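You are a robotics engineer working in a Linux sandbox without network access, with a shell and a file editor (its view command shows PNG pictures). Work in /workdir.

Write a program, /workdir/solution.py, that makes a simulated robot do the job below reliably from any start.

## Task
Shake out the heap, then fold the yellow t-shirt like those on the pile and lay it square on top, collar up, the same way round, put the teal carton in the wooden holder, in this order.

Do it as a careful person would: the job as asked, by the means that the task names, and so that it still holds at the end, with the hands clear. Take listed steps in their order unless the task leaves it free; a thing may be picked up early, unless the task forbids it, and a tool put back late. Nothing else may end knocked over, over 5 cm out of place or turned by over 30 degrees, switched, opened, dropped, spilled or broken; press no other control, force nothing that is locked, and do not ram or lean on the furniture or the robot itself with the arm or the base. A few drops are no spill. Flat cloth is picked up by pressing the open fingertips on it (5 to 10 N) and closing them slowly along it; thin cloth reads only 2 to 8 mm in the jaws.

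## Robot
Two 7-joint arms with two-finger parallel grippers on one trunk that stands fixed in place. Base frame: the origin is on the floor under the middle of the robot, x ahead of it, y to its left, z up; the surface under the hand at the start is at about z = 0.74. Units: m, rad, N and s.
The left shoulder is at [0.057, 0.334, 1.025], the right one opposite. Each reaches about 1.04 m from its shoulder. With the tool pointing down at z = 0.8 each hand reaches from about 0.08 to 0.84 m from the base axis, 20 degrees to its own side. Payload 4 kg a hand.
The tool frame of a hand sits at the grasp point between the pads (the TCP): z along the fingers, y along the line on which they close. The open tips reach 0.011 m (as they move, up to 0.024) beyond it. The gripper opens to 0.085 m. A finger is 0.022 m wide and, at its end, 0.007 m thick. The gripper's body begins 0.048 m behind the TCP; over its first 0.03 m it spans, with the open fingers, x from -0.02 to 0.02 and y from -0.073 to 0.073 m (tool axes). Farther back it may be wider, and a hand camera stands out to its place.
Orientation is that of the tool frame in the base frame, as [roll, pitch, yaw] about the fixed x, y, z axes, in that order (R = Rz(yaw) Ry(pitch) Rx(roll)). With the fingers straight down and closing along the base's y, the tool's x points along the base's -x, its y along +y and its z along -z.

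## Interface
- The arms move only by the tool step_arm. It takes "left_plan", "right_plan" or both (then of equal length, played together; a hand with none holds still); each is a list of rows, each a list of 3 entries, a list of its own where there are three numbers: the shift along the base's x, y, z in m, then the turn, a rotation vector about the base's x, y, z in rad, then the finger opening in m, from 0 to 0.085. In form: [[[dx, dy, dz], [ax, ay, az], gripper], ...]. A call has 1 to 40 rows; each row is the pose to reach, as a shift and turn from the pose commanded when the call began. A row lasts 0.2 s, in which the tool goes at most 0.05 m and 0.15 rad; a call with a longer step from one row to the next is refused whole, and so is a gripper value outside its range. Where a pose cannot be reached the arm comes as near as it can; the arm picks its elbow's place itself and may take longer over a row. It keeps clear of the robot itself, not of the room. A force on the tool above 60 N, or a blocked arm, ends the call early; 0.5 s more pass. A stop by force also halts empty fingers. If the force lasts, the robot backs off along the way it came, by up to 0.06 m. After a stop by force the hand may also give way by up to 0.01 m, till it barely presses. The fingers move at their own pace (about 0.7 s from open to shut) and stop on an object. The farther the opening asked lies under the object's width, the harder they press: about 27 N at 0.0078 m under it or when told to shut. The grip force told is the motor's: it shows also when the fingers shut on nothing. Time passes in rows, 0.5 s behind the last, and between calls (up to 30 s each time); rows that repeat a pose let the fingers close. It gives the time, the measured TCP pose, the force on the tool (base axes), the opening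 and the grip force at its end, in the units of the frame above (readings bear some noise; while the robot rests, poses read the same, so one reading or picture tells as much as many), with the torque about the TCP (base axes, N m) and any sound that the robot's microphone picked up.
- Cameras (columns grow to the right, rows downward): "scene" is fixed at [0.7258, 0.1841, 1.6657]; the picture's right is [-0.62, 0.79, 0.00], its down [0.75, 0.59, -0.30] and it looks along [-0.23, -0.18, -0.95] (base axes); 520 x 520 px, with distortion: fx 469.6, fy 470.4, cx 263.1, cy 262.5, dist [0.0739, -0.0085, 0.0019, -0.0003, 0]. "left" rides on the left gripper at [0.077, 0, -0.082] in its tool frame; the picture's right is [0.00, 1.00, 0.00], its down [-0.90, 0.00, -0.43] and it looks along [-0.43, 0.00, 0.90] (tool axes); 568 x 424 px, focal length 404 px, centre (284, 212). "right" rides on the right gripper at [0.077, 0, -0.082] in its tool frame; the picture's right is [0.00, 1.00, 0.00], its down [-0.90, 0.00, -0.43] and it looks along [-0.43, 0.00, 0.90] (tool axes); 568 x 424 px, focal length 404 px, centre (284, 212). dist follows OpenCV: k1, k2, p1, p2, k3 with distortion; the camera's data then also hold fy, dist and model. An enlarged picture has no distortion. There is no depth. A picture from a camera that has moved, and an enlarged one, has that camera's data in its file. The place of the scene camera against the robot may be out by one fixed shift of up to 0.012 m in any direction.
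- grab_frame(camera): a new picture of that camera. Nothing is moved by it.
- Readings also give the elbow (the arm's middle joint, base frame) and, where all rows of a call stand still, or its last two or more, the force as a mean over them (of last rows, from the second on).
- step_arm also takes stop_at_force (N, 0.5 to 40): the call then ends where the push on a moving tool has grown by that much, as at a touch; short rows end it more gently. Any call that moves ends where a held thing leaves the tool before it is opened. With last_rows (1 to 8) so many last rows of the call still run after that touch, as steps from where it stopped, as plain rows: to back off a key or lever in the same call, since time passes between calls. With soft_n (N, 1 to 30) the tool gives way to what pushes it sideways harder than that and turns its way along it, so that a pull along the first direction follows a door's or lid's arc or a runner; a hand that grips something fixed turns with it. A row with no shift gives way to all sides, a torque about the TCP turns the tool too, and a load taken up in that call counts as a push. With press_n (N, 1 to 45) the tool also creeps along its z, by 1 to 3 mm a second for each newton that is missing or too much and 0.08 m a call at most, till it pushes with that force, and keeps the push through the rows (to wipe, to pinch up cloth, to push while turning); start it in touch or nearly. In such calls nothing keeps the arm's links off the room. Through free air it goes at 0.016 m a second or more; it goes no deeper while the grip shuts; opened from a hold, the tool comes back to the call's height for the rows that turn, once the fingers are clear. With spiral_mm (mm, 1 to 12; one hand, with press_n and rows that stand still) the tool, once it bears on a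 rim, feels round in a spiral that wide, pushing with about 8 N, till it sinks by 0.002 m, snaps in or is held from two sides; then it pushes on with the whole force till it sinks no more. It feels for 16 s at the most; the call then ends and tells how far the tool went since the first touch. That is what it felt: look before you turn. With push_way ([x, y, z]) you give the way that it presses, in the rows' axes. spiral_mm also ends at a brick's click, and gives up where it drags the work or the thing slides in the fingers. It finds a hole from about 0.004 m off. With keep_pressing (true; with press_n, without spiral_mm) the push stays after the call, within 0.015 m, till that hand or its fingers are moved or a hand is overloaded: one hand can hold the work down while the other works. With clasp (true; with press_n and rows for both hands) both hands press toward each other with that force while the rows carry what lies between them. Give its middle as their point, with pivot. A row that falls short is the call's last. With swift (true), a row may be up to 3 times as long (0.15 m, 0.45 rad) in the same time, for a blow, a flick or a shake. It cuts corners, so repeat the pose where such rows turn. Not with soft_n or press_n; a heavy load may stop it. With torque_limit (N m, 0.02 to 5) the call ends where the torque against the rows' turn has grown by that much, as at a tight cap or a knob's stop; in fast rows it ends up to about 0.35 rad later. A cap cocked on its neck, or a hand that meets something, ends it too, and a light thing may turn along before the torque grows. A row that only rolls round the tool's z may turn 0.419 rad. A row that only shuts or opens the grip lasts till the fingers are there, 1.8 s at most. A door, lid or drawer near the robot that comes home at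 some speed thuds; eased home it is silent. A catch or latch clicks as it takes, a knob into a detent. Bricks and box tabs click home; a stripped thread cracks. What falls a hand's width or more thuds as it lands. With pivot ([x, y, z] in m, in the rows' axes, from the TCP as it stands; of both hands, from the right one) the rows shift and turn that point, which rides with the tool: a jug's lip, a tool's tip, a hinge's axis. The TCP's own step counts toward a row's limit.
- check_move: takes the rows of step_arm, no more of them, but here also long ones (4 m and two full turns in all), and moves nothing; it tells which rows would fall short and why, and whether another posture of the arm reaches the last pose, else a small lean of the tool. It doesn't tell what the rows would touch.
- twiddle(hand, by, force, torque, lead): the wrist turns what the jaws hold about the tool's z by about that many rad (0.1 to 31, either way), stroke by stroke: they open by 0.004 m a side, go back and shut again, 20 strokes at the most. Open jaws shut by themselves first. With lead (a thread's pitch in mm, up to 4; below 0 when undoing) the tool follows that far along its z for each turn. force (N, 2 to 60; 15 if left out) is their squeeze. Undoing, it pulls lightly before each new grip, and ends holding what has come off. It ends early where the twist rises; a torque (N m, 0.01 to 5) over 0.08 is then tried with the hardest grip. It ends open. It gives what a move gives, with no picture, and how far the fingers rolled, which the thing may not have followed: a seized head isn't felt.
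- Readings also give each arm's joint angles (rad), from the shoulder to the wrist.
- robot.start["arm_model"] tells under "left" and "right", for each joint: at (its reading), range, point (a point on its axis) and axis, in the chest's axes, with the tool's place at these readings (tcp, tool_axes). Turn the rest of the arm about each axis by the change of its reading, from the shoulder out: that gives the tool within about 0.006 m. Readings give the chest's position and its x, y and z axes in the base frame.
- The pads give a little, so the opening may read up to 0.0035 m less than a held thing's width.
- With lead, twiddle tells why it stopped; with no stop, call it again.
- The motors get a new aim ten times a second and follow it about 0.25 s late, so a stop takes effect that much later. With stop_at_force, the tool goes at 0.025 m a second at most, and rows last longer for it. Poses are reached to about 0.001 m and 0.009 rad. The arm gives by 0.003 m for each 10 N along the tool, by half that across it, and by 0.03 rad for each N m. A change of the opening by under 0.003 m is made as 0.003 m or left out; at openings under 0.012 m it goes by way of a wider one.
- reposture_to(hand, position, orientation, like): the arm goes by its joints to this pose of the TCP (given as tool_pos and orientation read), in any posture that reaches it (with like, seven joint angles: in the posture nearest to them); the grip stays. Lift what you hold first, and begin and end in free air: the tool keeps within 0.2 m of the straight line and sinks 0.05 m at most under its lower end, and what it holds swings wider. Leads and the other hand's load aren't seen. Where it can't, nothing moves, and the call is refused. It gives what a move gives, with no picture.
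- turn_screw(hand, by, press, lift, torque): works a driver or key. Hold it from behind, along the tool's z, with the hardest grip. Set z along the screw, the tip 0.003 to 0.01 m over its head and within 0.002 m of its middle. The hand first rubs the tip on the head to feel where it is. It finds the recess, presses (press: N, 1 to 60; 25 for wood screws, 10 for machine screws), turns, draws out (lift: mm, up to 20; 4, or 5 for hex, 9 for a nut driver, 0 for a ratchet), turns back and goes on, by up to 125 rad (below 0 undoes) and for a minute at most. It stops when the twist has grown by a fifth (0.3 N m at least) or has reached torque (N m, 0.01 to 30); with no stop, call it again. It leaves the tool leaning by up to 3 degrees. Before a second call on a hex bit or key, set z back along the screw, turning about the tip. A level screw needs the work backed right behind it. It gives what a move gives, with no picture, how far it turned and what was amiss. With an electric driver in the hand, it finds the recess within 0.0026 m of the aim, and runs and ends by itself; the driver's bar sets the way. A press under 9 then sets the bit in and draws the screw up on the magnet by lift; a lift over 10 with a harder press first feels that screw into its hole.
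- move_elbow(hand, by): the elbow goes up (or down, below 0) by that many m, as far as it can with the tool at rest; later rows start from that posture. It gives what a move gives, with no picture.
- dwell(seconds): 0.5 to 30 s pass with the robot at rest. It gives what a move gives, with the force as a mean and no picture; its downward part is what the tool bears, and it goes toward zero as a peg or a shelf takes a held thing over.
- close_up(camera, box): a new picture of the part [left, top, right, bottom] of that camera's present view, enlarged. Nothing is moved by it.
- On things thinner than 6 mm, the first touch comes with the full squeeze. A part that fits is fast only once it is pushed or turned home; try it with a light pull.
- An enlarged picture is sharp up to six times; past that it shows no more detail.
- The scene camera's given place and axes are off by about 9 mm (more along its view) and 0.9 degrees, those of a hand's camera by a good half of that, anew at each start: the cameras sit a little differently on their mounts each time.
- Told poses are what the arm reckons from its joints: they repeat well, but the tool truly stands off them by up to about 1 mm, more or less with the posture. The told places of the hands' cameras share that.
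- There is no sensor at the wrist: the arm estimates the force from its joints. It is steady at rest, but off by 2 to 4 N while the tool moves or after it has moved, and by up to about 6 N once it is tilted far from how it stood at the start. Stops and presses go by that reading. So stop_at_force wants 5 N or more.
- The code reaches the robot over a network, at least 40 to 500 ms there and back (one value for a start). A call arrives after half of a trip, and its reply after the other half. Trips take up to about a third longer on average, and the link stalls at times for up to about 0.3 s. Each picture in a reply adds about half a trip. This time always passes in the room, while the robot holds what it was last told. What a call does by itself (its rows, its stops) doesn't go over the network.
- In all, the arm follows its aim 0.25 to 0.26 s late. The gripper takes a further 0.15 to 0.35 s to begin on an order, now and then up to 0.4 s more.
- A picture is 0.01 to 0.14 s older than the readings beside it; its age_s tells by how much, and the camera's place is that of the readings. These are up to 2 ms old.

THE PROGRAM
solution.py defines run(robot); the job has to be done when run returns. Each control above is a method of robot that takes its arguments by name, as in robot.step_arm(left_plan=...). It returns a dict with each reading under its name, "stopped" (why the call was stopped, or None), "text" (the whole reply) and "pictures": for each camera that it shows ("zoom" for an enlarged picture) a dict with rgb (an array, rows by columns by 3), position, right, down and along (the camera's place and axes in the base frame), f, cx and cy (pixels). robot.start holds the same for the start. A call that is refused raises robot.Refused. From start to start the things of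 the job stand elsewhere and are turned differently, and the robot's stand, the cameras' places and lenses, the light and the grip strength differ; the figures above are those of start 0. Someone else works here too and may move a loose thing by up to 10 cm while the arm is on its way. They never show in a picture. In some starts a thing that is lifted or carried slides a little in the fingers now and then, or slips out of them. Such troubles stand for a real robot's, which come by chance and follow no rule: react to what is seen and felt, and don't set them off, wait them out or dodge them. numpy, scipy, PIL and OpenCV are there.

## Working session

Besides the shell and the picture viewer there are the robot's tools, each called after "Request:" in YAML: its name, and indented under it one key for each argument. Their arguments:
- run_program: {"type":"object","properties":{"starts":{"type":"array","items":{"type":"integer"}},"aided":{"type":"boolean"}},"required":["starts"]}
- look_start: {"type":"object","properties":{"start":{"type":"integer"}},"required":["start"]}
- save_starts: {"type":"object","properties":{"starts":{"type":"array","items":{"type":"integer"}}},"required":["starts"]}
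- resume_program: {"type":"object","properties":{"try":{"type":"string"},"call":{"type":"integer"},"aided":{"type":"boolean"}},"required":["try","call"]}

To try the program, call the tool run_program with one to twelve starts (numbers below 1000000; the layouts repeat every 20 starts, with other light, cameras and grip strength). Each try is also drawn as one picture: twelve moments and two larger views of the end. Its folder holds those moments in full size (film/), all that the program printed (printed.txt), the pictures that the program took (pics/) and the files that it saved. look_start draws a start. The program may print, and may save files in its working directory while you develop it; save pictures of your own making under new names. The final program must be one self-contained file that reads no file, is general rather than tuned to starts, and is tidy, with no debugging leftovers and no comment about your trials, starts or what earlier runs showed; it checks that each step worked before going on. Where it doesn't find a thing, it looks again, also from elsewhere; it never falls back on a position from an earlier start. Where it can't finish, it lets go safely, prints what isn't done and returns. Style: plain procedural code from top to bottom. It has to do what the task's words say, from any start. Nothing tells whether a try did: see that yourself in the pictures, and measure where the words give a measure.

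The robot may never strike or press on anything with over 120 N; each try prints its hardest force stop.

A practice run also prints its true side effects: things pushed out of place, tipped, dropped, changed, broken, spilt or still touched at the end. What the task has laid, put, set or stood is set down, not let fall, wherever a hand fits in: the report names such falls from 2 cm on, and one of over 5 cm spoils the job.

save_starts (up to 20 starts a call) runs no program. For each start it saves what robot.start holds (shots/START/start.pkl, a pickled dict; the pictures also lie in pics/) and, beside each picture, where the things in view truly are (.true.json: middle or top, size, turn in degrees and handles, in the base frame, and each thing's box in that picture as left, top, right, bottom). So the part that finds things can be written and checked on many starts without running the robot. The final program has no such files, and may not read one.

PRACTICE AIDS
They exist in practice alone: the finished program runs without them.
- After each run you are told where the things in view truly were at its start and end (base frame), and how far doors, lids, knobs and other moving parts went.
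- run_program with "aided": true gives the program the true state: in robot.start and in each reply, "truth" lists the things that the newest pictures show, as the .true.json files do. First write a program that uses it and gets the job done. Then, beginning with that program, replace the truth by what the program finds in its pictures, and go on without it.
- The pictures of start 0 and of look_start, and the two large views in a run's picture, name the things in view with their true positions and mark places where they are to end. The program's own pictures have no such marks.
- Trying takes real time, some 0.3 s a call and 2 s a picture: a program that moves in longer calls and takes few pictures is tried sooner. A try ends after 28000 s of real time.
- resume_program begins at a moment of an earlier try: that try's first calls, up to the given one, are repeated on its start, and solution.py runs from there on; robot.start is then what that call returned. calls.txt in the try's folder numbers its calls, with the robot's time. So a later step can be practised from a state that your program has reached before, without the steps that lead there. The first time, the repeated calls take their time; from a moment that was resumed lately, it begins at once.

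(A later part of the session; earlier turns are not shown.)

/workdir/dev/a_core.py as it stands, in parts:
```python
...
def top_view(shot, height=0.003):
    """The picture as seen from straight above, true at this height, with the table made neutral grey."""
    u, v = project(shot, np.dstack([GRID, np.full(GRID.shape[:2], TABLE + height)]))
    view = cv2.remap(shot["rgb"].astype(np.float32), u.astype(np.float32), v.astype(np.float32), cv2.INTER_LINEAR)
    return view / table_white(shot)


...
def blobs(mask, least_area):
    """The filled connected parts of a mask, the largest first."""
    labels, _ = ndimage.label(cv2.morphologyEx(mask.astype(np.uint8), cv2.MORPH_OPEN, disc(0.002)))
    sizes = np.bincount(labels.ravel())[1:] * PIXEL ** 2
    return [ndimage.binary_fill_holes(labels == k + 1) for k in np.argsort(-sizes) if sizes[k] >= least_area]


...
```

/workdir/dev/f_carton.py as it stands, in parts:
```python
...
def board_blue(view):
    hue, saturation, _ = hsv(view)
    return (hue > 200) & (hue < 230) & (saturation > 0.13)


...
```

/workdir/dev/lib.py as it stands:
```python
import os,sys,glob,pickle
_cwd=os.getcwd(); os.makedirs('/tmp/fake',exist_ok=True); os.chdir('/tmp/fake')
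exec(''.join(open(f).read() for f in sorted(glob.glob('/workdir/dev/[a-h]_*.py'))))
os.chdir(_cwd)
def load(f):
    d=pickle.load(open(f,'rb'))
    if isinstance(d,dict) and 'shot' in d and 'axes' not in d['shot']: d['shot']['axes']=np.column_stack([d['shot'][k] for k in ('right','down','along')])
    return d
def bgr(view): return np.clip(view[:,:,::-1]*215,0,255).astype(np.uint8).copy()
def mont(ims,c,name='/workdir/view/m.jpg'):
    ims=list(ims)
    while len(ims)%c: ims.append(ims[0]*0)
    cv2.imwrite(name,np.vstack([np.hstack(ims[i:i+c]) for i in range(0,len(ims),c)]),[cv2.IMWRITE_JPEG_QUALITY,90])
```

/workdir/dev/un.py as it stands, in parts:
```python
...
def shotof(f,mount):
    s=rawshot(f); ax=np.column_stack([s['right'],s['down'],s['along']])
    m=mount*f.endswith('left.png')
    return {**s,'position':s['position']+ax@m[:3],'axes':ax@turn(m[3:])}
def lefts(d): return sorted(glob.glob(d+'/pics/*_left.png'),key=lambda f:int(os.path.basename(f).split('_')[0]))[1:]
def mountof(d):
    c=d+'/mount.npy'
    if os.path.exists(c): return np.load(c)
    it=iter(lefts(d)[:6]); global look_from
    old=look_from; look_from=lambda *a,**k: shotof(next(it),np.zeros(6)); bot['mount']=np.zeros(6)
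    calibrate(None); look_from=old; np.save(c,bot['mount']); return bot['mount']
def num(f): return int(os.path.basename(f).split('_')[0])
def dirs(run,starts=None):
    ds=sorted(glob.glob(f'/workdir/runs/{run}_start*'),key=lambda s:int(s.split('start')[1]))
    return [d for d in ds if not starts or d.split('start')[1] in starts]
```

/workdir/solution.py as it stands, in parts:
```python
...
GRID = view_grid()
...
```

```bash
cd /workdir && sed -n 860,1310p solution.py
```

```text
def draw(targets, ways):
    """Draw held cloth along the table toward these places and leave it there."""
    move({hand: [holding(at(spot, 0.015), bot["goal"][hand][1]) for spot in (held(hand), target)]
          for hand, target in targets.items()}, pace=0.015)
    let_go({hand: 0.025 * way for hand, way in ways.items()})


def flip_sleeves(mask, frame, hands):
    """Lift tucked sleeves, set them down moving inward so that their ends trail out, and slide them back."""
    inward = {hand: heading(frame[2] + SIDE[hand] * np.pi / 2) for hand in hands}
    grips = {hand: (zone(frame, across=-SIDE[hand] * np.array([0.155, 0.165])), heading(frame[2] - SIDE[hand] * 0.5),
                    SIDE[hand] * np.pi / 2) for hand in hands}
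    poses, _ = take(mask, grips, 0.01)
    path = ((0.015, 0.015, 0.06), (0.04, 0.02, 0.105), (0.04, 0.02, 0.105), (0.025, 0.035, 0.08), (0.005, 0.075, 0.025),
            (0.003, 0.07, 0.012), (0, 0.008, 0.012))
    carry({hand: [holding(at(held(hand)[:2] - back * heading(frame[2]) + across * inward[hand], height), poses[hand][1])
                  for back, across, height in path] for hand in hands}, pace=0.025)
    let_go({hand: np.zeros(2) for hand in hands})


def pull_sleeves(mask, frame):
    """Draw the sleeves out flat by their tips."""
    ways = {hand: heading(frame[2] - SIDE[hand] * 1.35) for hand in HANDS}
    _, inset = take(mask, {hand: (zone(frame, (-0.22, 0)), ways[hand], 0) for hand in HANDS}, 0.01)
    tips = {hand: from_frame(frame, SLEEVE_TIP * [1, -SIDE[hand]]) for hand in HANDS}
    draw({hand: tips[hand] - (inset - 0.003) * ways[hand] for hand in HANDS}, ways)


def pull_hem(mask, frame):
    """Draw the body out flat by the corners of the hem."""
    ways = {hand: heading(wrap(frame[2] + np.pi) + SIDE[hand] * np.pi / 4) for hand in HANDS}
    grips = {hand: (True, way, bearing(way) - SIDE[hand] * np.pi / 2) for hand, way in ways.items()}
    _, inset = take(mask, grips, 0.016)
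    corner = np.array([-LENGTH, HALF_WIDTH - 0.004]) + 0.6 * inset * np.array([1, -1])
    draw({hand: from_frame(frame, corner * [1, -SIDE[hand]]) for hand in HANDS}, ways)


def smooth_shirt(mask, frame):
    """Bring out sleeves that are tucked in; gives the mask and frame of the flat shirt."""
    for _ in range(2):
        tucked = tucked_sleeves(mask, frame)
        if not tucked:
            break
        flip_sleeves(mask, frame, tucked)
        mask = see_shirt()
        pull_sleeves(mask, frame)
        mask = see_shirt()
        frame = fit_pattern(mask, [np.pi])[0]
        if covered(mask, frame, BODY) < 0.98:
            pull_hem(mask, frame)
            mask = see_shirt()
        frame = ready_frame(mask)
        if frame is None:
            raise Mishap("the shirt got out of shape")
    return mask, frame


# ---------------------------------------------------------------- folding

def arc(start, end, rise):
    """The way of an edge that is folded over from one spot to another."""
    return [at(start + (0.25 - 0.25 * np.cos(np.pi * share) + 0.5 * share) * (end - start),
               rise * np.linalg.norm(end - start) * np.sin(np.pi * share) + 0.018 * share)
            for share in np.linspace(0, 1, 7)[1:]]


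def fold_side(mask, frame, side, width, slack):
    """Fold one side onto the back, held by the corner of the hem and by the cuff, which is left this much slack."""
    near, far = HANDS[::side]
    poses, _ = take(mask, {near: (zone(frame, (-0.128, -0.118)), heading(frame[2] + side * np.pi / 2), 0),
                           far: (zone(frame, (-1, -0.3)), heading(frame[2] + side * 2.0), 0)}, 0.011)
    paths = {}
    for hand, taken_up, rise in ((near, slack, 0.39), (far, 0.002, 0.6)):
        along, across = into_frame(frame, held(hand)[:2])
        end = from_frame(frame, [along, side * (width + taken_up) - across])
        paths[hand] = [holding(point, poses[hand][1]) for point in arc(held(hand)[:2], end, rise)]
    carry(paths, pace=0.03)
    let_go({hand: 0.025 * heading(frame[2] - side * np.pi / 2) for hand in HANDS})


def off_centre(frame, mask=None):
    """How far left of a frame's axis the shirt's lower half lies, in a mask or else for the scene camera."""
    mask = yellow(top_view(picture("scene"))) if mask is None else mask
    part = mask & zone(frame, (0.265, 0.335), (-0.16, 0.16))
    return into_frame(frame, GRID[part])[:, 1].mean() if area(part) > 0.01 else np.nan


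def fold_collar_over(mask, frame, length):
    """Draw the shirt nearer by its shoulders and lay the upper half over the lower, so that it comes to this length."""
    upper, lower = (GRID[mask & zone(frame, along)].mean(axis=0) for along in ((-0.12, -0.03), (-0.42, -0.3)))
    frame = np.append(upper, bearing(lower - upper))
    grips = {hand: (zone(frame, across=SIDE[hand] * np.array([0.066, 0.074])), -heading(frame[2]),
                    frame[2] + SIDE[hand] * np.pi / 2) for hand in HANDS}
    poses, inset = take(mask, grips, 0.009, lean=0.12, least=0.002)
    left, right = (into_frame(frame, held(hand)[:2])[0] for hand in HANDS)
    frame[:2] = from_frame(frame, [(left + right) / 2 - 0.08, 0])
    hem = into_frame(frame, farthest(mask & zone(frame, across=(-0.03, 0.03)), heading(frame[2])))[0]
    end = hem + 2 * length - 3.5 * inset - 0.492

    def follow(path, lead):
        """Carry the shoulders along (along, height, pitch, share of the left hand's lead) in the frame."""
        carry({hand: [holding(at(from_frame(frame, [along + SIDE[hand] * share * lead / 2, SIDE[hand] * 0.07]), height),
                              turn([0, -pitch, 0]) @ poses[hand][1]) for along, height, pitch, share in path]
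               for hand in HANDS}, pace=0.035)

    camera_error = off_centre(frame) - off_centre(frame, mask)
    follow(((0.07, 0.04, 0, 1), (0, 0.1, 0, 1)), left - right)
    swung = np.nan_to_num(off_centre(frame) - camera_error) / 0.3
    frame[2] += swung
    follow(((0.08, 0.125, 0, 0.5), (0.2, 0.125, 0.15, -0.5), (end - 0.08, 0.1, 0.3, -1), (end - 0.02, 0.06, 0.4, -1),
            (end, 0.035, 0.4, -1)), left - right + 0.14 * swung)
    let_go({hand: 0.02 * heading(frame[2]) for hand in HANDS})


def fold_shirt(mask, frame):
    _, length, width, _ = bot["pile"]
    for side, slack in ((-1, 0.012), (1, 0.026)):
        fold_side(mask, frame, side, width, slack)
        mask = see_shirt()
        if (side * into_frame(frame, GRID[mask])[:, 1]).max() > width / 2 + 0.03:
            raise Mishap("a side did not stay folded")
    fold_collar_over(mask, frame, length)


def collar_offset(mask, frame):
    """How far to the left of the middle the collar's notch lies in the far edge of the folded shirt."""
    distance, edge = edge_distance(mask), along_edges(PATTERN, 0.004)
    notch = edge[(edge[:, 0] > -0.02) & (abs(edge[:, 1]) < 0.06)]
    far = into_frame(frame, GRID[mask])[:, 0].max()
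    fits = [np.append(from_frame(frame, [far - back, across]), frame[2] + angle)
            for back in np.arange(-0.004, 0.016, 0.002) for across in np.arange(-0.04, 0.041, 0.002)
            for angle in np.arange(-0.2, 0.21, 0.05)]
    best = min(fits, key=lambda fit: np.minimum(abs(sample(distance, from_frame(fit, notch))), 0.006).mean())
    return into_frame(frame, best[:2])[1]


def see_folded():
    """Mask, frame and length of the folded shirt, which has to be smooth, square and of the pile's size, collar up."""
    _, pile_length, pile_width, _ = bot["pile"]
    view, mask = look_at_table(0.015)
    if mask is None or area(printed(view, mask)) < LEAST_PRINT:
        raise Mishap("the front is not on top")
    frame, length, width = box_frame(mask, 0.0)
    if (not 0.003 < length - pile_length < 0.031 or not -0.014 < width - pile_width < 0.022
            or area(mask) < 0.87 * length * width or abs(collar_offset(mask, frame)) > 0.019):
        raise Mishap("the fold is not neat")
    if np.ptp(np.percentile(into_frame(frame, GRID[printed(view, mask)])[:, 1], [2, 98])) < 0.88 * PRINT_WIDTH:
        raise Mishap("a crease runs through the print")
    return mask, frame, length


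# ---------------------------------------------------------------- the pile

SCOOP = 0.05

# (back from its place, height over the pile, pitch): the hands stay pitched up until the collar has touched down.
LANDING = ((0.17, 0.155, 0.6), (0.125, 0.125, 0.6), (0.055, 0.085, 0.6), (0.031, 0.063, 0.7), (0.011, 0.043, 0.7),
           (0.004, 0.025, 0.7), (0.004, 0.025, 0.7), (0.007, 0.018, 0.45), (0.011, 0.018, 0.15))


def height_of(shots, mask):
    """The height at which two pictures agree best over a part of the top view."""
    reds = [cv2.GaussianBlur(shot["rgb"][..., 0].astype(np.float32), (0, 0), 1) for shot in shots]

    def agreement(height):
        points = np.column_stack([GRID[mask], np.full(mask.sum(), TABLE + height)])
        return np.corrcoef([ndimage.map_coordinates(red, project(shot, points)[::-1], order=1)
                            for red, shot in zip(reds, shots)])[0, 1]

    return max(np.arange(0.01, 0.15, 0.001), key=agreement)


def pile_mask(view):
    """The stack of yellow shirts that lies on the blue board, or None."""
    blue = board_blue(view)
    for mask in blobs(yellow(view), 0.02):
        distance = edge_distance(mask)
        if blue[(distance > 0.002) & (distance < 0.02)].mean() > 0.2:
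            return mask
    return None


def survey_pile():
    """Note the pile's frame (toward the collar), length, width and height, and where its board lies."""
    for spot in LOOKOUTS:
        shots = [look_from(spot, 0.5)]
        mask = pile_mask(top_view(shots[0], 0.04))
        if mask is None:
            continue
        shots.append(look_from(GRID[mask].mean(axis=0) - [0.03, 0], 0.5))
        height = height_of(shots, cv2.erode(mask.astype(np.uint8), disc(0.03)) > 0)
        view = top_view(shots[1], height - 0.008)
        mask = pile_mask(view)
        if mask is not None and printed(view, mask).any():
            found = box_frame(mask, bearing(GRID[mask].mean(axis=0) - GRID[printed(view, mask)].mean(axis=0)))
            bot["pile"] = *found, height
            bot["board"] = zone(found[0], (-0.15, 0.15), (-found[2] / 2 - 0.11, 1))
            return
    raise Failed("the pile is nowhere to be seen")


def scoop(mask, frame, along):
    """Slide a finger of each hand under a side of the folded shirt and clamp all its layers."""
    poses, slides = {}, {}
    for hand in HANDS:
        toward = frame[2] - SIDE[hand] * 0.95
        axes = aim(toward + SIDE[hand] * np.pi / 2, 0.8, toward)
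        lower_tip = axes @ [0, -np.sign(axes[2, 1]) * (SCOOP / 2 + 0.007), 0.019]
        edge = farthest(mask & zone(frame, (along - 0.01, along + 0.01)), heading(frame[2] + SIDE[hand] * np.pi / 2))
        poses[hand] = at(edge - 0.018 * heading(toward), 0.004) - lower_tip, axes
        slides[hand] = 0.026 * np.append(heading(toward), 0)
    move({hand: [(point + offset, axes, SCOOP) for offset in ([0, 0.05 * SIDE[hand], 0.14], 0.06 * UP)]
          for hand, (point, axes) in poses.items()}, pace=0.09)
    move({hand: (point, axes, None) for hand, (point, axes) in poses.items()}, pace=0.02)
    move({hand: (None, None, None) for hand in HANDS}, rest=2, press_n=4, push_way=[0, 0, -1])
    move({hand: (bot["goal"][hand][0] + slides[hand], None, None) for hand in HANDS}, pace=0.006)
    carry({hand: (None, None, 0.0) for hand in HANDS})


def carry_to_pile(mask, frame, length):
    """Lift the folded shirt by its sides below the shoulders and lay it on the pile, fold first."""
    pile, _, _, top = bot["pile"]
    scoop(mask, frame, length / 2 - 0.095)
    holds = {hand: into_frame(frame, held(hand)[:2]) for hand in HANDS}
    attitudes = {hand: turn(-frame[2] * UP) @ bot["goal"][hand][1] for hand in HANDS}

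    def stations(frame, path):
        return {hand: [holding(at(from_frame(frame, holds[hand] - [back, 0]), height),
                               turn(frame[2] * UP) @ turn([0, -pitch, 0]) @ attitudes[hand])
                       for back, height, pitch in path] for hand in HANDS}

    carry(stations(frame, [(0.02, 0.07, 0.3), (0.07, 0.15, 0.6), (0.12, top + 0.205, 0.6)]), pace=0.025)
    carry(stations(pile, [(0.17, top + 0.205, 0.6)]), pace=0.03, rest=2)
    carry(stations(pile, [(back, top + height, pitch) for back, height, pitch in LANDING]), pace=0.015)
    shift(HANDS, 0.014 * UP, 0.062, rest=2)
    move({hand: [(point - 0.04 * axes[:, 2] + height * UP, None, None) for height in (0, 0.09)]
          for hand, (point, axes, _) in bot["goal"].items()}, pace=0.015)


def look_at_pile():
    """Two pictures of the pile, the second from straight above."""
    return [look_from(bot["pile"][0][:2] - offset, 0.5) for offset in ([0.03, 0.12], [0.03, 0])]


def lies_on_pile():
    """Whether the shirt lies flat and square on the pile, with its print in the middle and its collar out."""
    pile, length, width, top = bot["pile"]
    shots = look_at_pile()
    height = height_of(shots, filled(from_frame(pile, rectangle(length - 0.08, width - 0.06))))
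    view = top_view(shots[1], top + 0.015)
    mask = next((mask for mask in blobs(yellow(view), 0.02) if sample(mask, pile[None, :2])[0] > 0.5), None)
    if mask is None or area(printed(view, mask)) < LEAST_PRINT:
        return False
    beyond = (abs(into_frame(pile, GRID[mask])) - [length / 2, width / 2]).max()
    along, across = into_frame(pile, GRID[printed(view, mask)].mean(axis=0))
    neck = into_frame(pile, farthest(mask & zone(pile, across=(across - 0.01, across + 0.01)), heading(pile[2])))[0]
    return (0.012 < height - top < 0.06 and beyond < 0.019 and abs(across) < 0.014 and -0.06 < along < -0.015
            and neck - along > 0.615 * length)


def take_off_pile():
    """Pinch the shirt where it lies highest on the pile and lay it out on the table again."""
    pile, length, width, top = bot["pile"]
    shots = look_at_pile()
    spots = [from_frame(pile, [along * length, across * width]) for along in (-0.3, 0, 0.3) for across in (-0.25, 0.25)]
    heights = [height_of(shots, np.linalg.norm(GRID - spot, axis=2) < 0.03) for spot in spots]
    if max(heights) < top + 0.01:
        raise Mishap("the shirt is nowhere to be seen")
    if pinch(plan_pinch({"left": (at(spots[np.argmax(heights)], top + 0.015), heading(np.pi / 2), facing(0))})[1]):
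        trail_out("left", 0.62)


# ---------------------------------------------------------------- the carton

BOARD, HOLDER_FLOOR, HOLDER_RIM, HOLDER_WALL, CARTON_HEIGHT = 0.009, 0.013, 0.027, 0.006, 0.028
GRIP_DEPTH = 0.014
LOOKOUTS = ((0.61, 0.3), (0.6, 0.44), (0.6, 0.12), (0.74, 0.3))


def teal(view):
    hue, saturation, value = hsv(view)
    coloured = (hue > 165) & (hue < 199) & (saturation > 0.16)
    strong = cv2.morphologyEx((coloured & (saturation > 0.35)).astype(np.uint8), cv2.MORPH_OPEN, disc(0.002))
    glare = (value > 1.12) & (cv2.dilate(strong, disc(0.04)) > 0)
    return cv2.morphologyEx((coloured | glare).astype(np.uint8), cv2.MORPH_OPEN, disc(0.004)) > 0


def wooden(view):
    hue, saturation, _ = hsv(view)
    return (hue > 12) & (hue < 39) & (saturation > 0.22) & (saturation < 0.66)


def board_blue(view):
    hue, saturation, _ = hsv(view)
    return (hue > 200) & (hue < 230) & (saturation > 0.13)


def find_box(shot, colour, low, high, shortest, longest):
    """(frame, length, width) of an upright box of this colour between two heights, or None."""
    masks = [ndimage.binary_fill_holes(cv2.morphologyEx(colour(top_view(shot, height)).astype(np.uint8),
                                                        cv2.MORPH_CLOSE, disc(0.004))) for height in (low, high)]
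    for mask in blobs(cv2.morphologyEx((masks[0] & masks[1]).astype(np.uint8), cv2.MORPH_OPEN, disc(0.006)), 0.001):
        frame, length, width = box_frame(mask, 0.0)
        if width > length:
            frame, length, width = box_frame(mask, np.pi / 2)
        if shortest < length < longest and 1.3 < length / width < 2.8 and area(mask) > 0.88 * length * width:
            return frame, length, width
    return None


def find_holder(shot):
    return find_box(shot, wooden, BOARD, HOLDER_RIM, 0.09, 0.14)


def find_carton(shot):
    """(frame, length, width, height of its foot) of the carton, or None."""
    found = find_box(shot, teal, BOARD + 0.01, CARTON_HEIGHT, 0.05, 0.1)
    if found is None:
        return None
    around = from_frame(found[0], along_edges(rectangle(found[1] + 0.03, found[2] + 0.03)))
    on_board, in_holder = (sample(colour(top_view(shot, BOARD)), around).mean() for colour in (board_blue, wooden))
    foot = HOLDER_FLOOR if in_holder > 0.12 else BOARD if on_board > 0.3 else 0.0
    found = find_box(shot, teal, foot, foot + CARTON_HEIGHT, 0.05, 0.09)
    return found and (*found, foot)


def still_there(shot, carton):
    """Whether all the teal near a carton lies within its outline, however much of it glare hides."""
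    frame, length, width, foot = carton
    places = into_frame(frame, GRID[teal(top_view(shot, foot + CARTON_HEIGHT / 2))])
    beyond = (abs(places) - [length / 2, width / 2]).max(axis=1)
    return np.sum(beyond < 0.012) > max(100, 10 * np.sum((beyond > 0.012) & (beyond < 0.04)))


def search(find, name):
    """Look for a thing from one place after the other."""
    for spot in LOOKOUTS:
        shot = look_from(spot, 0.48)
        found = find(shot)
        if found:
            return found
    raise Failed(f"the {name} is nowhere to be seen")


def over_box(frame, height, crosswise, opening=None):
    """The station with the fingertips at this height over a box, the jaws closing on its ends or its sides."""
    axes = aim(wrap(frame[2] + (0 if crosswise else np.pi / 2) + 0.8, np.pi) - 0.8)
    return at(frame, height + (0.018 if crosswise else 0.013)), axes, opening


def take_carton(carton, crosswise, lowest):
    """Grip the carton, no lower than this, after a last look from just above it; tells whether it is held."""
    for _ in range(4):
        move({"left": over_box(carton[0], 0.125, crosswise, OPEN)}, pace=0.09, rest=1)
        shot = picture()
        before, carton = carton, find_carton(shot) or (carton if still_there(shot, carton) else None)
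        if carton is None:
            return False
        if np.linalg.norm(carton[0][:2] - before[0][:2]) < 0.02:
            break
    frame, length, width, foot = carton
    span, top = width if crosswise else length, foot + CARTON_HEIGHT
    move({"left": over_box(frame, top + 0.012, crosswise, min(span + 0.02, OPEN))})
    if not move({"left": over_box(frame, max(top - GRIP_DEPTH, lowest), crosswise)}, pace=0.005, stop_at_force=8):
        move({"left": (None, None, span - 0.01)})
        if holds_solid("left") and jaws("left") < span + 0.007:
            return True
    move({"left": (None, None, OPEN)})
    shift(["left"], 0.1 * UP)
    return False


def set_carton_down(holder, crosswise):
    """Carry the gripped carton to the holder and let it go once it stands."""
    tips, span = CARTON_HEIGHT - GRIP_DEPTH, jaws("left")
    shift(["left"], 0.035 * UP, pace=0.02)
    move({"left": over_box(holder, HOLDER_RIM + tips + 0.017, crosswise)}, pace=0.03)
    if holds_solid("left"):
        move({"left": over_box(holder, HOLDER_FLOOR + tips - 0.004, crosswise)}, pace=0.003, stop_at_force=5)
    move({"left": (None, None, min(span + 0.012, OPEN))})
    shift(["left"], 0.1 * UP)


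def stow_carton():
    """Put the carton in the middle of the holder; one that touches a wall may be propped on it, and is set anew."""
    holder = search(find_holder, "holder")
    for attempt in range(7):
        shot = look_from(holder[0][:2] - [0.09, -0.03], 0.48)
        holder = find_holder(shot) or holder  # A carton on its rim hides the holder's outline.
        carton = find_carton(shot) or search(find_carton, "carton")
        frame, outside = holder[0], np.array(holder[1:]) / 2
        corners = into_frame(frame, from_frame(carton[0], rectangle(*carton[1:3])))
        if np.all(abs(corners) < outside - HOLDER_WALL - 0.003):
            return
        ends = into_frame(frame, from_frame(carton[0], [[way * (carton[1] / 2 + 0.012), 0] for way in (-1, 1)]))
        hemmed_in = np.all(abs(ends) < outside + 0.01, axis=1).any()
        crosswise = hemmed_in != (attempt in (3, 4))
        if take_carton(carton, crosswise, HOLDER_RIM + 0.004 if hemmed_in else 0.0):
            set_carton_down(frame, crosswise)
    raise Failed("the carton will not go into the holder")


# ---------------------------------------------------------------- the job

def fold_onto_pile():
    """Shake the shirt out, fold it and lay it on the pile; start over where a step goes wrong."""
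    troubled = False
    for _ in range(24):
        try:
            if troubled:
                recover()
            troubled = False
            fold_shirt(*smooth_shirt(*shake_out()))
            survey_pile()
            carry_to_pile(*see_folded())
            if lies_on_pile():
                return
            print("Starting over, as the shirt does not lie square on the pile.")
            take_off_pile()
        except Mishap as mishap:
            print(f"Starting over, as {mishap}.")
            troubled = True
    raise Failed("the t-shirt would not be folded neatly")


def stand_down():
    """Set down what the hands still hold, and take them clear."""
    loaded = [hand for hand in HANDS if holds_cloth(hand) or holds_solid(hand)]
    if loaded:
        shift(loaded, (TABLE + 0.03 - min(place(hand)[2] for hand in loaded)) * UP, insist=True, stop_at_force=6)
        move({hand: (None, None, min(jaws(hand) + 0.03, OPEN)) for hand in loaded}, insist=True)
    move({hand: (np.maximum(bot["goal"][hand][0], [-np.inf, -np.inf, TABLE + 0.18]), None, None) for hand in HANDS},
         insist=True)
    go_to_rest()


def run(robot):
    begin(robot)
    to_do = ["the t-shirt is not folded on the pile", "the carton is not in the holder"]
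    try:
        for hand in HANDS:
            settle_posture(hand)
        calibrate(LOOKOUTS[0])
        survey_pile()
        fold_onto_pile()
        to_do.pop(0)
        stow_carton()
    except (Failed, Mishap, robot.Refused) as trouble:
        print(f"Not done, as {trouble}: {'; '.join(to_do)}.")
    stand_down()
```

```bash
cd /workdir && ls runs | tail -15; ls runs/052* | head -40; ls runs/052*/* | head -60
```

```text
049_start108
050_start108
051_start108
052_start200
052_start201
052_start202
052_start204
052_start207
052_start208
052_start211
052_start214
052_start215
052_start216
052_start218
052_start219
runs/052_start200:
calls.txt
film
film.png
mount.npy
pics
printed.txt
solution.py

runs/052_start201:
calls.txt
film
film.png
mount.npy
pics
printed.txt
solution.py

runs/052_start202:
calls.txt
film
film.png
mount.npy
pics
printed.txt
solution.py

runs/052_start204:
calls.txt
film
film.png
mount.npy
pics
printed.txt
solution.py

runs/052_start207:
calls.txt
film
film.png
runs/052_start200/calls.txt
runs/052_start200/film.png
runs/052_start200/mount.npy
runs/052_start200/printed.txt
runs/052_start200/solution.py
runs/052_start201/calls.txt
runs/052_start201/film.png
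runs/052_start201/mount.npy
runs/052_start201/printed.txt
runs/052_start201/solution.py
runs/052_start202/calls.txt
runs/052_start202/film.png
runs/052_start202/mount.npy
runs/052_start202/printed.txt
runs/052_start202/solution.py
runs/052_start204/calls.txt
runs/052_start204/film.png
runs/052_start204/mount.npy
runs/052_start204/printed.txt
runs/052_start204/solution.py
runs/052_start207/calls.txt
runs/052_start207/film.png
runs/052_start207/mount.npy
runs/052_start207/printed.txt
runs/052_start207/solution.py
runs/052_start208/calls.txt
runs/052_start208/film.png
runs/052_start208/mount.npy
runs/052_start208/printed.txt
runs/052_start208/solution.py
runs/052_start211/calls.txt
runs/052_start211/film.png
runs/052_start211/mount.npy
runs/052_start211/printed.txt
runs/052_start211/solution.py
runs/052_start214/calls.txt
runs/052_start214/film.png
runs/052_start214/mount.npy
runs/052_start214/printed.txt
runs/052_start214/solution.py
runs/052_start215/calls.txt
runs/052_start215/film.png
runs/052_start215/mount.npy
runs/052_start215/printed.txt
runs/052_start215/solution.py
runs/052_start216/calls.txt
runs/052_start216/film.png
runs/052_start216/mount.npy
runs/052_start216/printed.txt
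runs/052_start216/solution.py
runs/052_start218/calls.txt
runs/052_start218/film.png
runs/052_start218/mount.npy
runs/052_start218/printed.txt
runs/052_start218/solution.py
runs/052_start219/calls.txt
runs/052_start219/film.png
runs/052_start219/mount.npy
runs/052_start219/printed.txt
runs/052_start219/solution.py
```

```bash
cd /workdir && head -30 runs/052_start202/calls.txt | cut -c1-220; wc -l runs/052_start202/calls.txt; grep -n -i -E "stop|force|block" runs/052_start202/calls.txt | cut -c1-220 | grep -v "stop_at_force" | head -20; cat runs/052_start202/printed.txt; cat runs/052_start214/printed.txt
```

```text
1 8.1 s reposture_to
2 16.0 s reposture_to
3 18.7 s step_arm
4 19.0 s grab_frame
5 21.0 s step_arm
6 21.3 s grab_frame
7 23.4 s step_arm
8 23.7 s grab_frame
9 25.6 s step_arm
10 25.9 s grab_frame
11 28.9 s step_arm
12 29.2 s grab_frame
13 30.9 s step_arm
14 31.2 s grab_frame
15 34.4 s step_arm
16 34.7 s grab_frame
17 36.4 s step_arm
18 36.7 s grab_frame
19 39.7 s step_arm
20 40.0 s grab_frame
21 43.6 s step_arm
22 47.0 s step_arm
23 49.2 s step_arm
24 54.2 s step_arm
25 58.5 s step_arm
26 63.3 s step_arm
27 64.7 s step_arm
28 66.2 s step_arm
29 68.8 s step_arm
30 69.1 s grab_frame
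718 runs/052_start202/calls.txt
Starting over, as the cloth slipped.
Starting over, as the cloth slipped.
Starting over, as the cloth slipped.
Starting over, as the cloth slipped.
Starting over, as the shirt got out of shape.
Starting over, as a crease runs through the print.
Starting over, as the cloth slipped.
Starting over, as the fold is not neat.
Starting over, as the fold is not neat.
```

```bash
cd /workdir && ls dev; cat dev/useq.py | head -50; ls runs/052_start214/pics | head -20; ls runs/052_start214/pics | wc -l
```

```text
a_core.py
b_cloth.py
base.py
c_shape.py
cart.py
col.py
d_spread.py
dbg.py
done.py
dry.sh
e1.py
e10.py
e11.py
e12.py
e13.py
e14.py
e15.py
e16.py
e17.py
e18.py
e19.py
e2.py
e20.py
e21.py
e22.py
e23.py
e24.py
e25.py
e26.py
e27.py
e28.py
e29.py
e3.py
e30.py
e31.py
e32.py
e33.py
e4.py
e5.py
e6.py
e7.py
e8.py
e9.py
e_fold.py
f_carton.py
fake.py
final.py
folded.py
four.py
grid.py
h_run.py
hmap.py
judge.py
kin.py
kin2.py
last.sh
lib.py
mk.sh
mont.py
neck.py
old
onpile.py
plans.py
r.sh
seq.sh
short.py
show.py
snap.py
states.py
un.py
useq.py
exec(open('/workdir/dev/un.py').read())
# every look at the table of one try, small
d=dirs(sys.argv[1],[sys.argv[2]])[0]; m=mountof(d); ims=[]
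for f in lefts(d)[6:]:
    s=shotof(f,m)
    if abs(s['position'][2]-1.355)>0.02: continue
    im=cv2.resize(bgr(top_view(s))[25:350,70:570],(200,130),interpolation=cv2.INTER_AREA)
    cv2.putText(im,str(num(f)),(2,12),0,0.45,(0,0,255),1); ims.append(im)
mont(ims,8,sys.argv[3] if len(sys.argv)>3 else '/workdir/view/m.jpg')
000_left.json
000_left.png
000_right.json
000_right.png
000_scene.json
000_scene.png
006_left.json
006_left.png
008_left.json
008_left.png
011_left.json
011_left.png
013_left.json
013_left.png
015_left.json
015_left.png
018_left.json
018_left.png
020_left.json
020_left.png
196
```

```bash
cd /workdir && cat dev/un.py; cat dev/dbg.py; cat dev/mk.sh; cat dev/final.py
```

```text
exec(open('/workdir/dev/lib.py').read().replace("open(f).read() for f in sorted","''.join(l for l in open(f) if '#DBG' not in l) for f in sorted"))
import json,re
def rawshot(f):
    j=json.load(open(f[:-4]+'.json')); rgb=cv2.imread(f)[:,:,::-1].copy()
    j=j.get('camera',j) if isinstance(j.get('camera'),dict) else j
    return dict(rgb=rgb,position=np.array(j['position']),right=np.array(j['right']),down=np.array(j['down']),along=np.array(j['along']),f=j['f'],cx=j['cx'],cy=j['cy'])
def shotof(f,mount):
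    s=rawshot(f); ax=np.column_stack([s['right'],s['down'],s['along']])
    m=mount*f.endswith('left.png')
    return {**s,'position':s['position']+ax@m[:3],'axes':ax@turn(m[3:])}
def lefts(d): return sorted(glob.glob(d+'/pics/*_left.png'),key=lambda f:int(os.path.basename(f).split('_')[0]))[1:]
def mountof(d):
    c=d+'/mount.npy'
    if os.path.exists(c): return np.load(c)
    it=iter(lefts(d)[:6]); global look_from
    old=look_from; look_from=lambda *a,**k: shotof(next(it),np.zeros(6)); bot['mount']=np.zeros(6)
    calibrate(None); look_from=old; np.save(c,bot['mount']); return bot['mount']
def num(f): return int(os.path.basename(f).split('_')[0])
def dirs(run,starts=None):
    ds=sorted(glob.glob(f'/workdir/runs/{run}_start*'),key=lambda s:int(s.split('start')[1]))
    return [d for d in ds if not starts or d.split('start')[1] in starts]


def look(marks=()):  #DBG
    view, mask = look_at_table()  #DBG
    dump('look', bot['shot'], view, marks)  #DBG
    return mask  #DBG
def scene(box=[0, 130, 300, 430]): dump('mid', bot['robot'].close_up(camera='scene', box=box)['pictures']['zoom'])  #DBG
#!/bin/bash
cd /workdir; cat dev/[a-h]_*.py "$@" > solution.py
import glob,re,ast,builtins,symtable
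src=''.join(open(f).read() for f in sorted(glob.glob('/workdir/dev/[a-h]_*.py')))
src=''.join(l for l in src.splitlines(True) if '#DBG' not in l)
src=re.sub(r'\n{4,}','\n\n\n',src).rstrip()+'\n'
open('/workdir/solution.py','w').write(src)
tree=ast.parse(src); top=symtable.symtable(src,'s','exec')
defined={s.get_name() for s in top.get_symbols() if s.is_assigned() or s.is_imported() or s.is_namespace()}
used={n.id for n in ast.walk(tree) if isinstance(n,ast.Name) and isinstance(n.ctx,ast.Load)}
def walk(t):
    for s in t.get_symbols():
        if s.is_global() and s.is_referenced() and s.get_name() not in defined and not hasattr(builtins,s.get_name()): print('undefined',s.get_name(),'in',t.get_name())
    for c in t.get_children(): walk(c)
walk(top); print('unused globals',defined-used)
for fn in [n for n in tree.body if isinstance(n,ast.FunctionDef)]:
    loads={n.id for n in ast.walk(fn) if isinstance(n,ast.Name) and isinstance(n.ctx,ast.Load)}
    stores={n.id for n in ast.walk(fn) if isinstance(n,ast.Name) and isinstance(n.ctx,ast.Store)}|{a.arg for a in fn.args.args}
    if stores-loads-{'_'}: print(fn.name,'unused',stores-loads-{'_'})
print('keys',set(re.findall(r'bot\[["\']([^"\']+)',src)),'lines',src.count('\n'),'long',[i+1 for i,l in enumerate(src.split('\n')) if len(l)>120])
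```

```bash
cd /workdir && cat > /tmp/board.py <<'E'
exec(open('/workdir/dev/un.py').read())
import sys
for d in dirs(sys.argv[1], sys.argv[2:] or None):
    m=mountof(d); out=[]; last=None
    for f in lefts(d)[6:]:
        s=shotof(f,m)
        if abs(s['position'][2]-1.355)>0.02: continue
        v=top_view(s,0.009)
        b=blobs(board_blue(v),0.003)
        if not b: continue
        g=GRID[np.any(b[:3],axis=0)]
        g=g[g[:,1]>0.1]
        if len(g)<100: continue
        c=(np.percentile(g[:,0],0.5),np.percentile(g[:,0],99.5),np.percentile(g[:,1],0.5))
        if last is None or np.abs(np.array(c)-last).max()>0.003:
            out.append((num(f),np.round(c,3).tolist())); last=np.array(c)
    print(d[-3:],out)
E
python3 /tmp/board.py 052 2>&1 | cut -c1-900
```

```text
200 [(25, [0.52, 0.792, 0.252])]
201 [(26, [0.507, 0.816, 0.256])]
202 [(26, [0.486, 0.754, 0.228])]
204 [(25, [0.508, 0.786, 0.254])]
207 [(25, [0.49, 0.752, 0.22])]
208 [(25, [0.508, 0.77, 0.228])]
211 [(26, [0.488, 0.756, 0.228])]
214 [(25, [0.514, 0.802, 0.236]), (173, [0.51, 0.796, 0.256])]
215 [(26, [0.512, 0.772, 0.228])]
216 [(26, [0.502, 0.764, 0.23])]
218 [(25, [0.504, 0.77, 0.242])]
219 [(25, [0.52, 0.812, 0.256])]
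```

```bash
cd /workdir && ls runs/052_start214/pics | grep png | sort -n | tr '\n' ' '; echo; wc -l runs/052_start214/calls.txt; python3 - <<'E'
exec(open('/workdir/dev/un.py').read())
d='/workdir/runs/052_start214'; m=mountof(d); ims=[]
for f in lefts(d)[6:]:
    if not 150<=num(f)<=190: continue
    s=shotof(f,m)
    im=cv2.resize(bgr(top_view(s)),(480,280),interpolation=cv2.INTER_AREA)
    cv2.putText(im,str(num(f)),(2,14),0,0.5,(0,0,255),1); ims.append(im)
mont(ims,3,'/workdir/view/m.jpg')
E
```

```text
000_left.png 000_right.png 000_scene.png 006_left.png 008_left.png 011_left.png 013_left.png 015_left.png 018_left.png 020_left.png 023_left.png 025_left.png 039_left.png 059_left.png 078_left.png 096_left.png 111_left.png 127_left.png 136_left.png 145_left.png 155_left.png 164_left.png 173_left.png 182_left.png 193_left.png 202_left.png 206_scene.png 208_scene.png 213_left.png 215_left.png 217_left.png 222_left.png 234_left.png 250_left.png 266_left.png 281_left.png 295_left.png 303_left.png 312_left.png 321_left.png 331_left.png 340_left.png 345_scene.png 356_left.png 371_left.png 386_left.png 399_left.png 407_left.png 416_left.png 424_left.png 432_left.png 441_left.png 450_left.png 458_left.png 468_left.png 472_scene.png 474_scene.png 479_left.png 481_left.png 483_left.png 488_left.png 498_left.png 513_left.png 528_left.png 540_left.png 554_left.png 568_left.png 577_left.png 585_left.png 589_scene.png 591_scene.png 596_left.png 598_left.png 600_left.png 605_left.png 615_left.png 626_left.png 640_left.png 653_left.png 666_left.png 681_left.png 694_left.png 702_left.png 710_left.png 720_left.png 729_left.png 737_left.png 741_scene.png 743_scene.png 748_left.png 750_left.png 752_left.png 765_left.png 767_left.png 769_left.png 771_left.png 773_left.png 783_left.png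 
724 runs/052_start214/calls.txt
```

View /workdir/view/m.jpg

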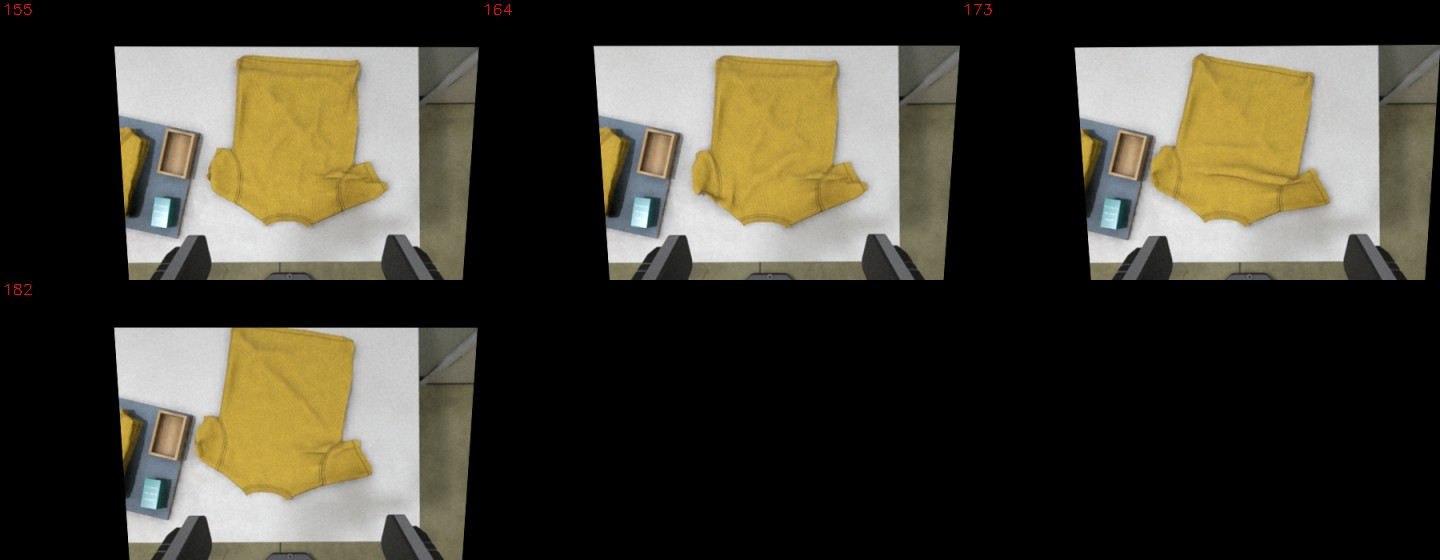

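```bash
cd /workdir && for r in 045 046 052; do echo "== $r"; cat runs/${r}_start*/printed.txt | grep -E "Starting over|Not done" | sort | uniq -c | sort -rn; for d in runs/${r}_start*; do echo -n "${d##*start}:$(grep -c 'Starting over' $d/printed.txt)/$(tail -1 $d/calls.txt | cut -d' ' -f2) "; done; echo; done; diff runs/046_start108/solution.py runs/052_start200/solution.py
```

```text
== 045
     58 Starting over, as the arms would meet.
      5 Starting over, as the fold is not neat.
      4 Starting over, as the shirt got out of shape.
      3 Starting over, as the cloth slipped.
      3 Not done, as the t-shirt would not be folded neatly: the t-shirt is not folded on the pile; the carton is not in the holder.
      2 Starting over, as the shirt does not lie square on the pile.
100:1/751.7 101:20/431.2 102:0/378.9 103:20/633.6 104:3/700.1 107:4/1480.9 111:0/373.3 113:20/722.6 114:2/1159.1 115:0/595.0 116:2/1148.1 119:0/435.1 
== 046
      5 Starting over, as the shirt got out of shape.
      4 Starting over, as the fold is not neat.
      2 Starting over, as the cloth slipped.
      1 Starting over, as the shirt does not lie square on the pile.
105:0/408.8 106:0/500.1 108:1/720.0 109:0/403.1 110:0/407.4 112:0/399.3 117:0/453.0 118:5/1122.3 121:4/1051.5 123:0/412.0 127:2/1013.2 133:0/387.4 
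== 052
      6 Starting over, as the shirt got out of shape.
      6 Starting over, as the fold is not neat.
      6 Starting over, as the cloth slipped.
      2 Starting over, as the shirt does not lie square on the pile.
      2 Starting over, as a crease runs through the print.
200:0/398.9 201:0/322.0 202:5/1984.4 204:1/888.7 207:1/905.5 208:0/391.6 211:4/1449.9 214:4/1844.9 215:4/1331.0 216:0/559.5 218:1/739.4 219:2/1308.3 
165a166,169
> def holds_solid(hand):
>     return jaws(hand) > bot["goal"][hand][2] + 0.003
> 
> 
494c498
<     move({hand: (pose[0] + 0.005 * UP, pose[1], None) for hand, pose in poses.items()}, pace=0.03)
---
>     move({hand: (pose[0] + 0.005 * UP, pose[1], None) for hand, pose in poses.items()}, pace=0.03, stop_at_force=20)
581c585
< LENGTH, HALF_WIDTH = 0.44, 0.155
---
> LENGTH, HALF_WIDTH, PRINT_WIDTH = 0.44, 0.155, 0.11
994c998
<     """Mask, frame and length of the folded shirt, which has to be square and of the pile's size, collar up."""
---
>     """Mask, frame and length of the folded shirt, which has to be smooth, square and of the pile's size, collar up."""
1002a1007,1008
>     if np.ptp(np.percentile(into_frame(frame, GRID[printed(view, mask)])[:, 1], [2, 98])) < 0.88 * PRINT_WIDTH:
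>         raise Mishap("a crease runs through the print")
1111c1117
<     return (0.012 < height - top < 0.06 and beyond < 0.021 and abs(across) < 0.022 and -0.06 < along < -0.015
---
>     return (0.012 < height - top < 0.06 and beyond < 0.019 and abs(across) < 0.014 and -0.06 < along < -0.015
1171c1177
<     found = find_box(shot, teal, BOARD + 0.01, CARTON_HEIGHT, 0.05, 0.085)
---
>     found = find_box(shot, teal, BOARD + 0.01, CARTON_HEIGHT, 0.05, 0.1)
1176,1177c1182,1183
<     foot = HOLDER_FLOOR if in_holder > 0.4 else BOARD if on_board > 0.3 else 0.0
<     found = find_box(shot, teal, foot, foot + CARTON_HEIGHT, 0.05, 0.085)
---
>     foot = HOLDER_FLOOR if in_holder > 0.12 else BOARD if on_board > 0.3 else 0.0
>     found = find_box(shot, teal, foot, foot + CARTON_HEIGHT, 0.05, 0.09)
1205,1206c1211,1212
< def take_carton(carton, crosswise):
<     """Grip the carton after a last look from just above it; gives its width in the jaws, or None."""
---
> def take_carton(carton, crosswise, lowest):
>     """Grip the carton, no lower than this, after a last look from just above it; tells whether it is held."""
1212c1218
<             return None
---
>             return False
1218c1224
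<     if not move({"left": over_box(frame, top - GRIP_DEPTH, crosswise)}, pace=0.005, stop_at_force=8):
---
>     if not move({"left": over_box(frame, max(top - GRIP_DEPTH, lowest), crosswise)}, pace=0.005, stop_at_force=8):
1220,1221c1226,1227
<         if abs(jaws("left") - span) < 0.007:
<             return jaws("left")
---
>         if holds_solid("left") and jaws("left") < span + 0.007:
>             return True
1224c1230
<     return None
---
>     return False
1227c1233
< def set_carton_down(holder, crosswise, span):
---
> def set_carton_down(holder, crosswise):
1229c1235
<     tips = CARTON_HEIGHT - GRIP_DEPTH
---
>     tips, span = CARTON_HEIGHT - GRIP_DEPTH, jaws("left")
1232c1238
<     if jaws("left") > span - 0.003:
---
>     if holds_solid("left"):
1238a1245,1246
>     """Put the carton in the middle of the holder; one that touches a wall may be propped on it, and is set anew."""
>     holder = search(find_holder, "holder")
1240,1243c1248,1253
<         holder, length, width = search(find_holder, "holder")
<         carton = find_carton(picture()) or search(find_carton, "carton")
<         corners_in_holder = into_frame(holder, from_frame(carton[0], rectangle(*carton[1:3])))
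<         if np.all(abs(corners_in_holder) < np.array([length, width]) / 2 - HOLDER_WALL + 0.002):
---
>         shot = look_from(holder[0][:2] - [0.09, -0.03], 0.48)
>         holder = find_holder(shot) or holder  # A carton on its rim hides the holder's outline.
>         carton = find_carton(shot) or search(find_carton, "carton")
>         frame, outside = holder[0], np.array(holder[1:]) / 2
>         corners = into_frame(frame, from_frame(carton[0], rectangle(*carton[1:3])))
>         if np.all(abs(corners) < outside - HOLDER_WALL - 0.003):
1245,1246c1255,1256
<         ends = from_frame(carton[0], [[way * (carton[1] / 2 + 0.012), 0] for way in (-1, 1)])
<         hemmed_in = np.all(abs(into_frame(holder, ends)) < np.array([length, width]) / 2 + 0.01, axis=1).any()
---
>         ends = into_frame(frame, from_frame(carton[0], [[way * (carton[1] / 2 + 0.012), 0] for way in (-1, 1)]))
>         hemmed_in = np.all(abs(ends) < outside + 0.01, axis=1).any()
1248,1250c1258,1259
<         span = take_carton(carton, crosswise)
<         if span:
<             set_carton_down(holder, crosswise, span)
---
>         if take_carton(carton, crosswise, HOLDER_RIM + 0.004 if hemmed_in else 0.0):
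>             set_carton_down(frame, crosswise)
1279c1288
<     loaded = [hand for hand in HANDS if holds_cloth(hand) or jaws(hand) > bot["goal"][hand][2] + 0.004]
---
>     loaded = [hand for hand in HANDS if holds_cloth(hand) or holds_solid(hand)]
```

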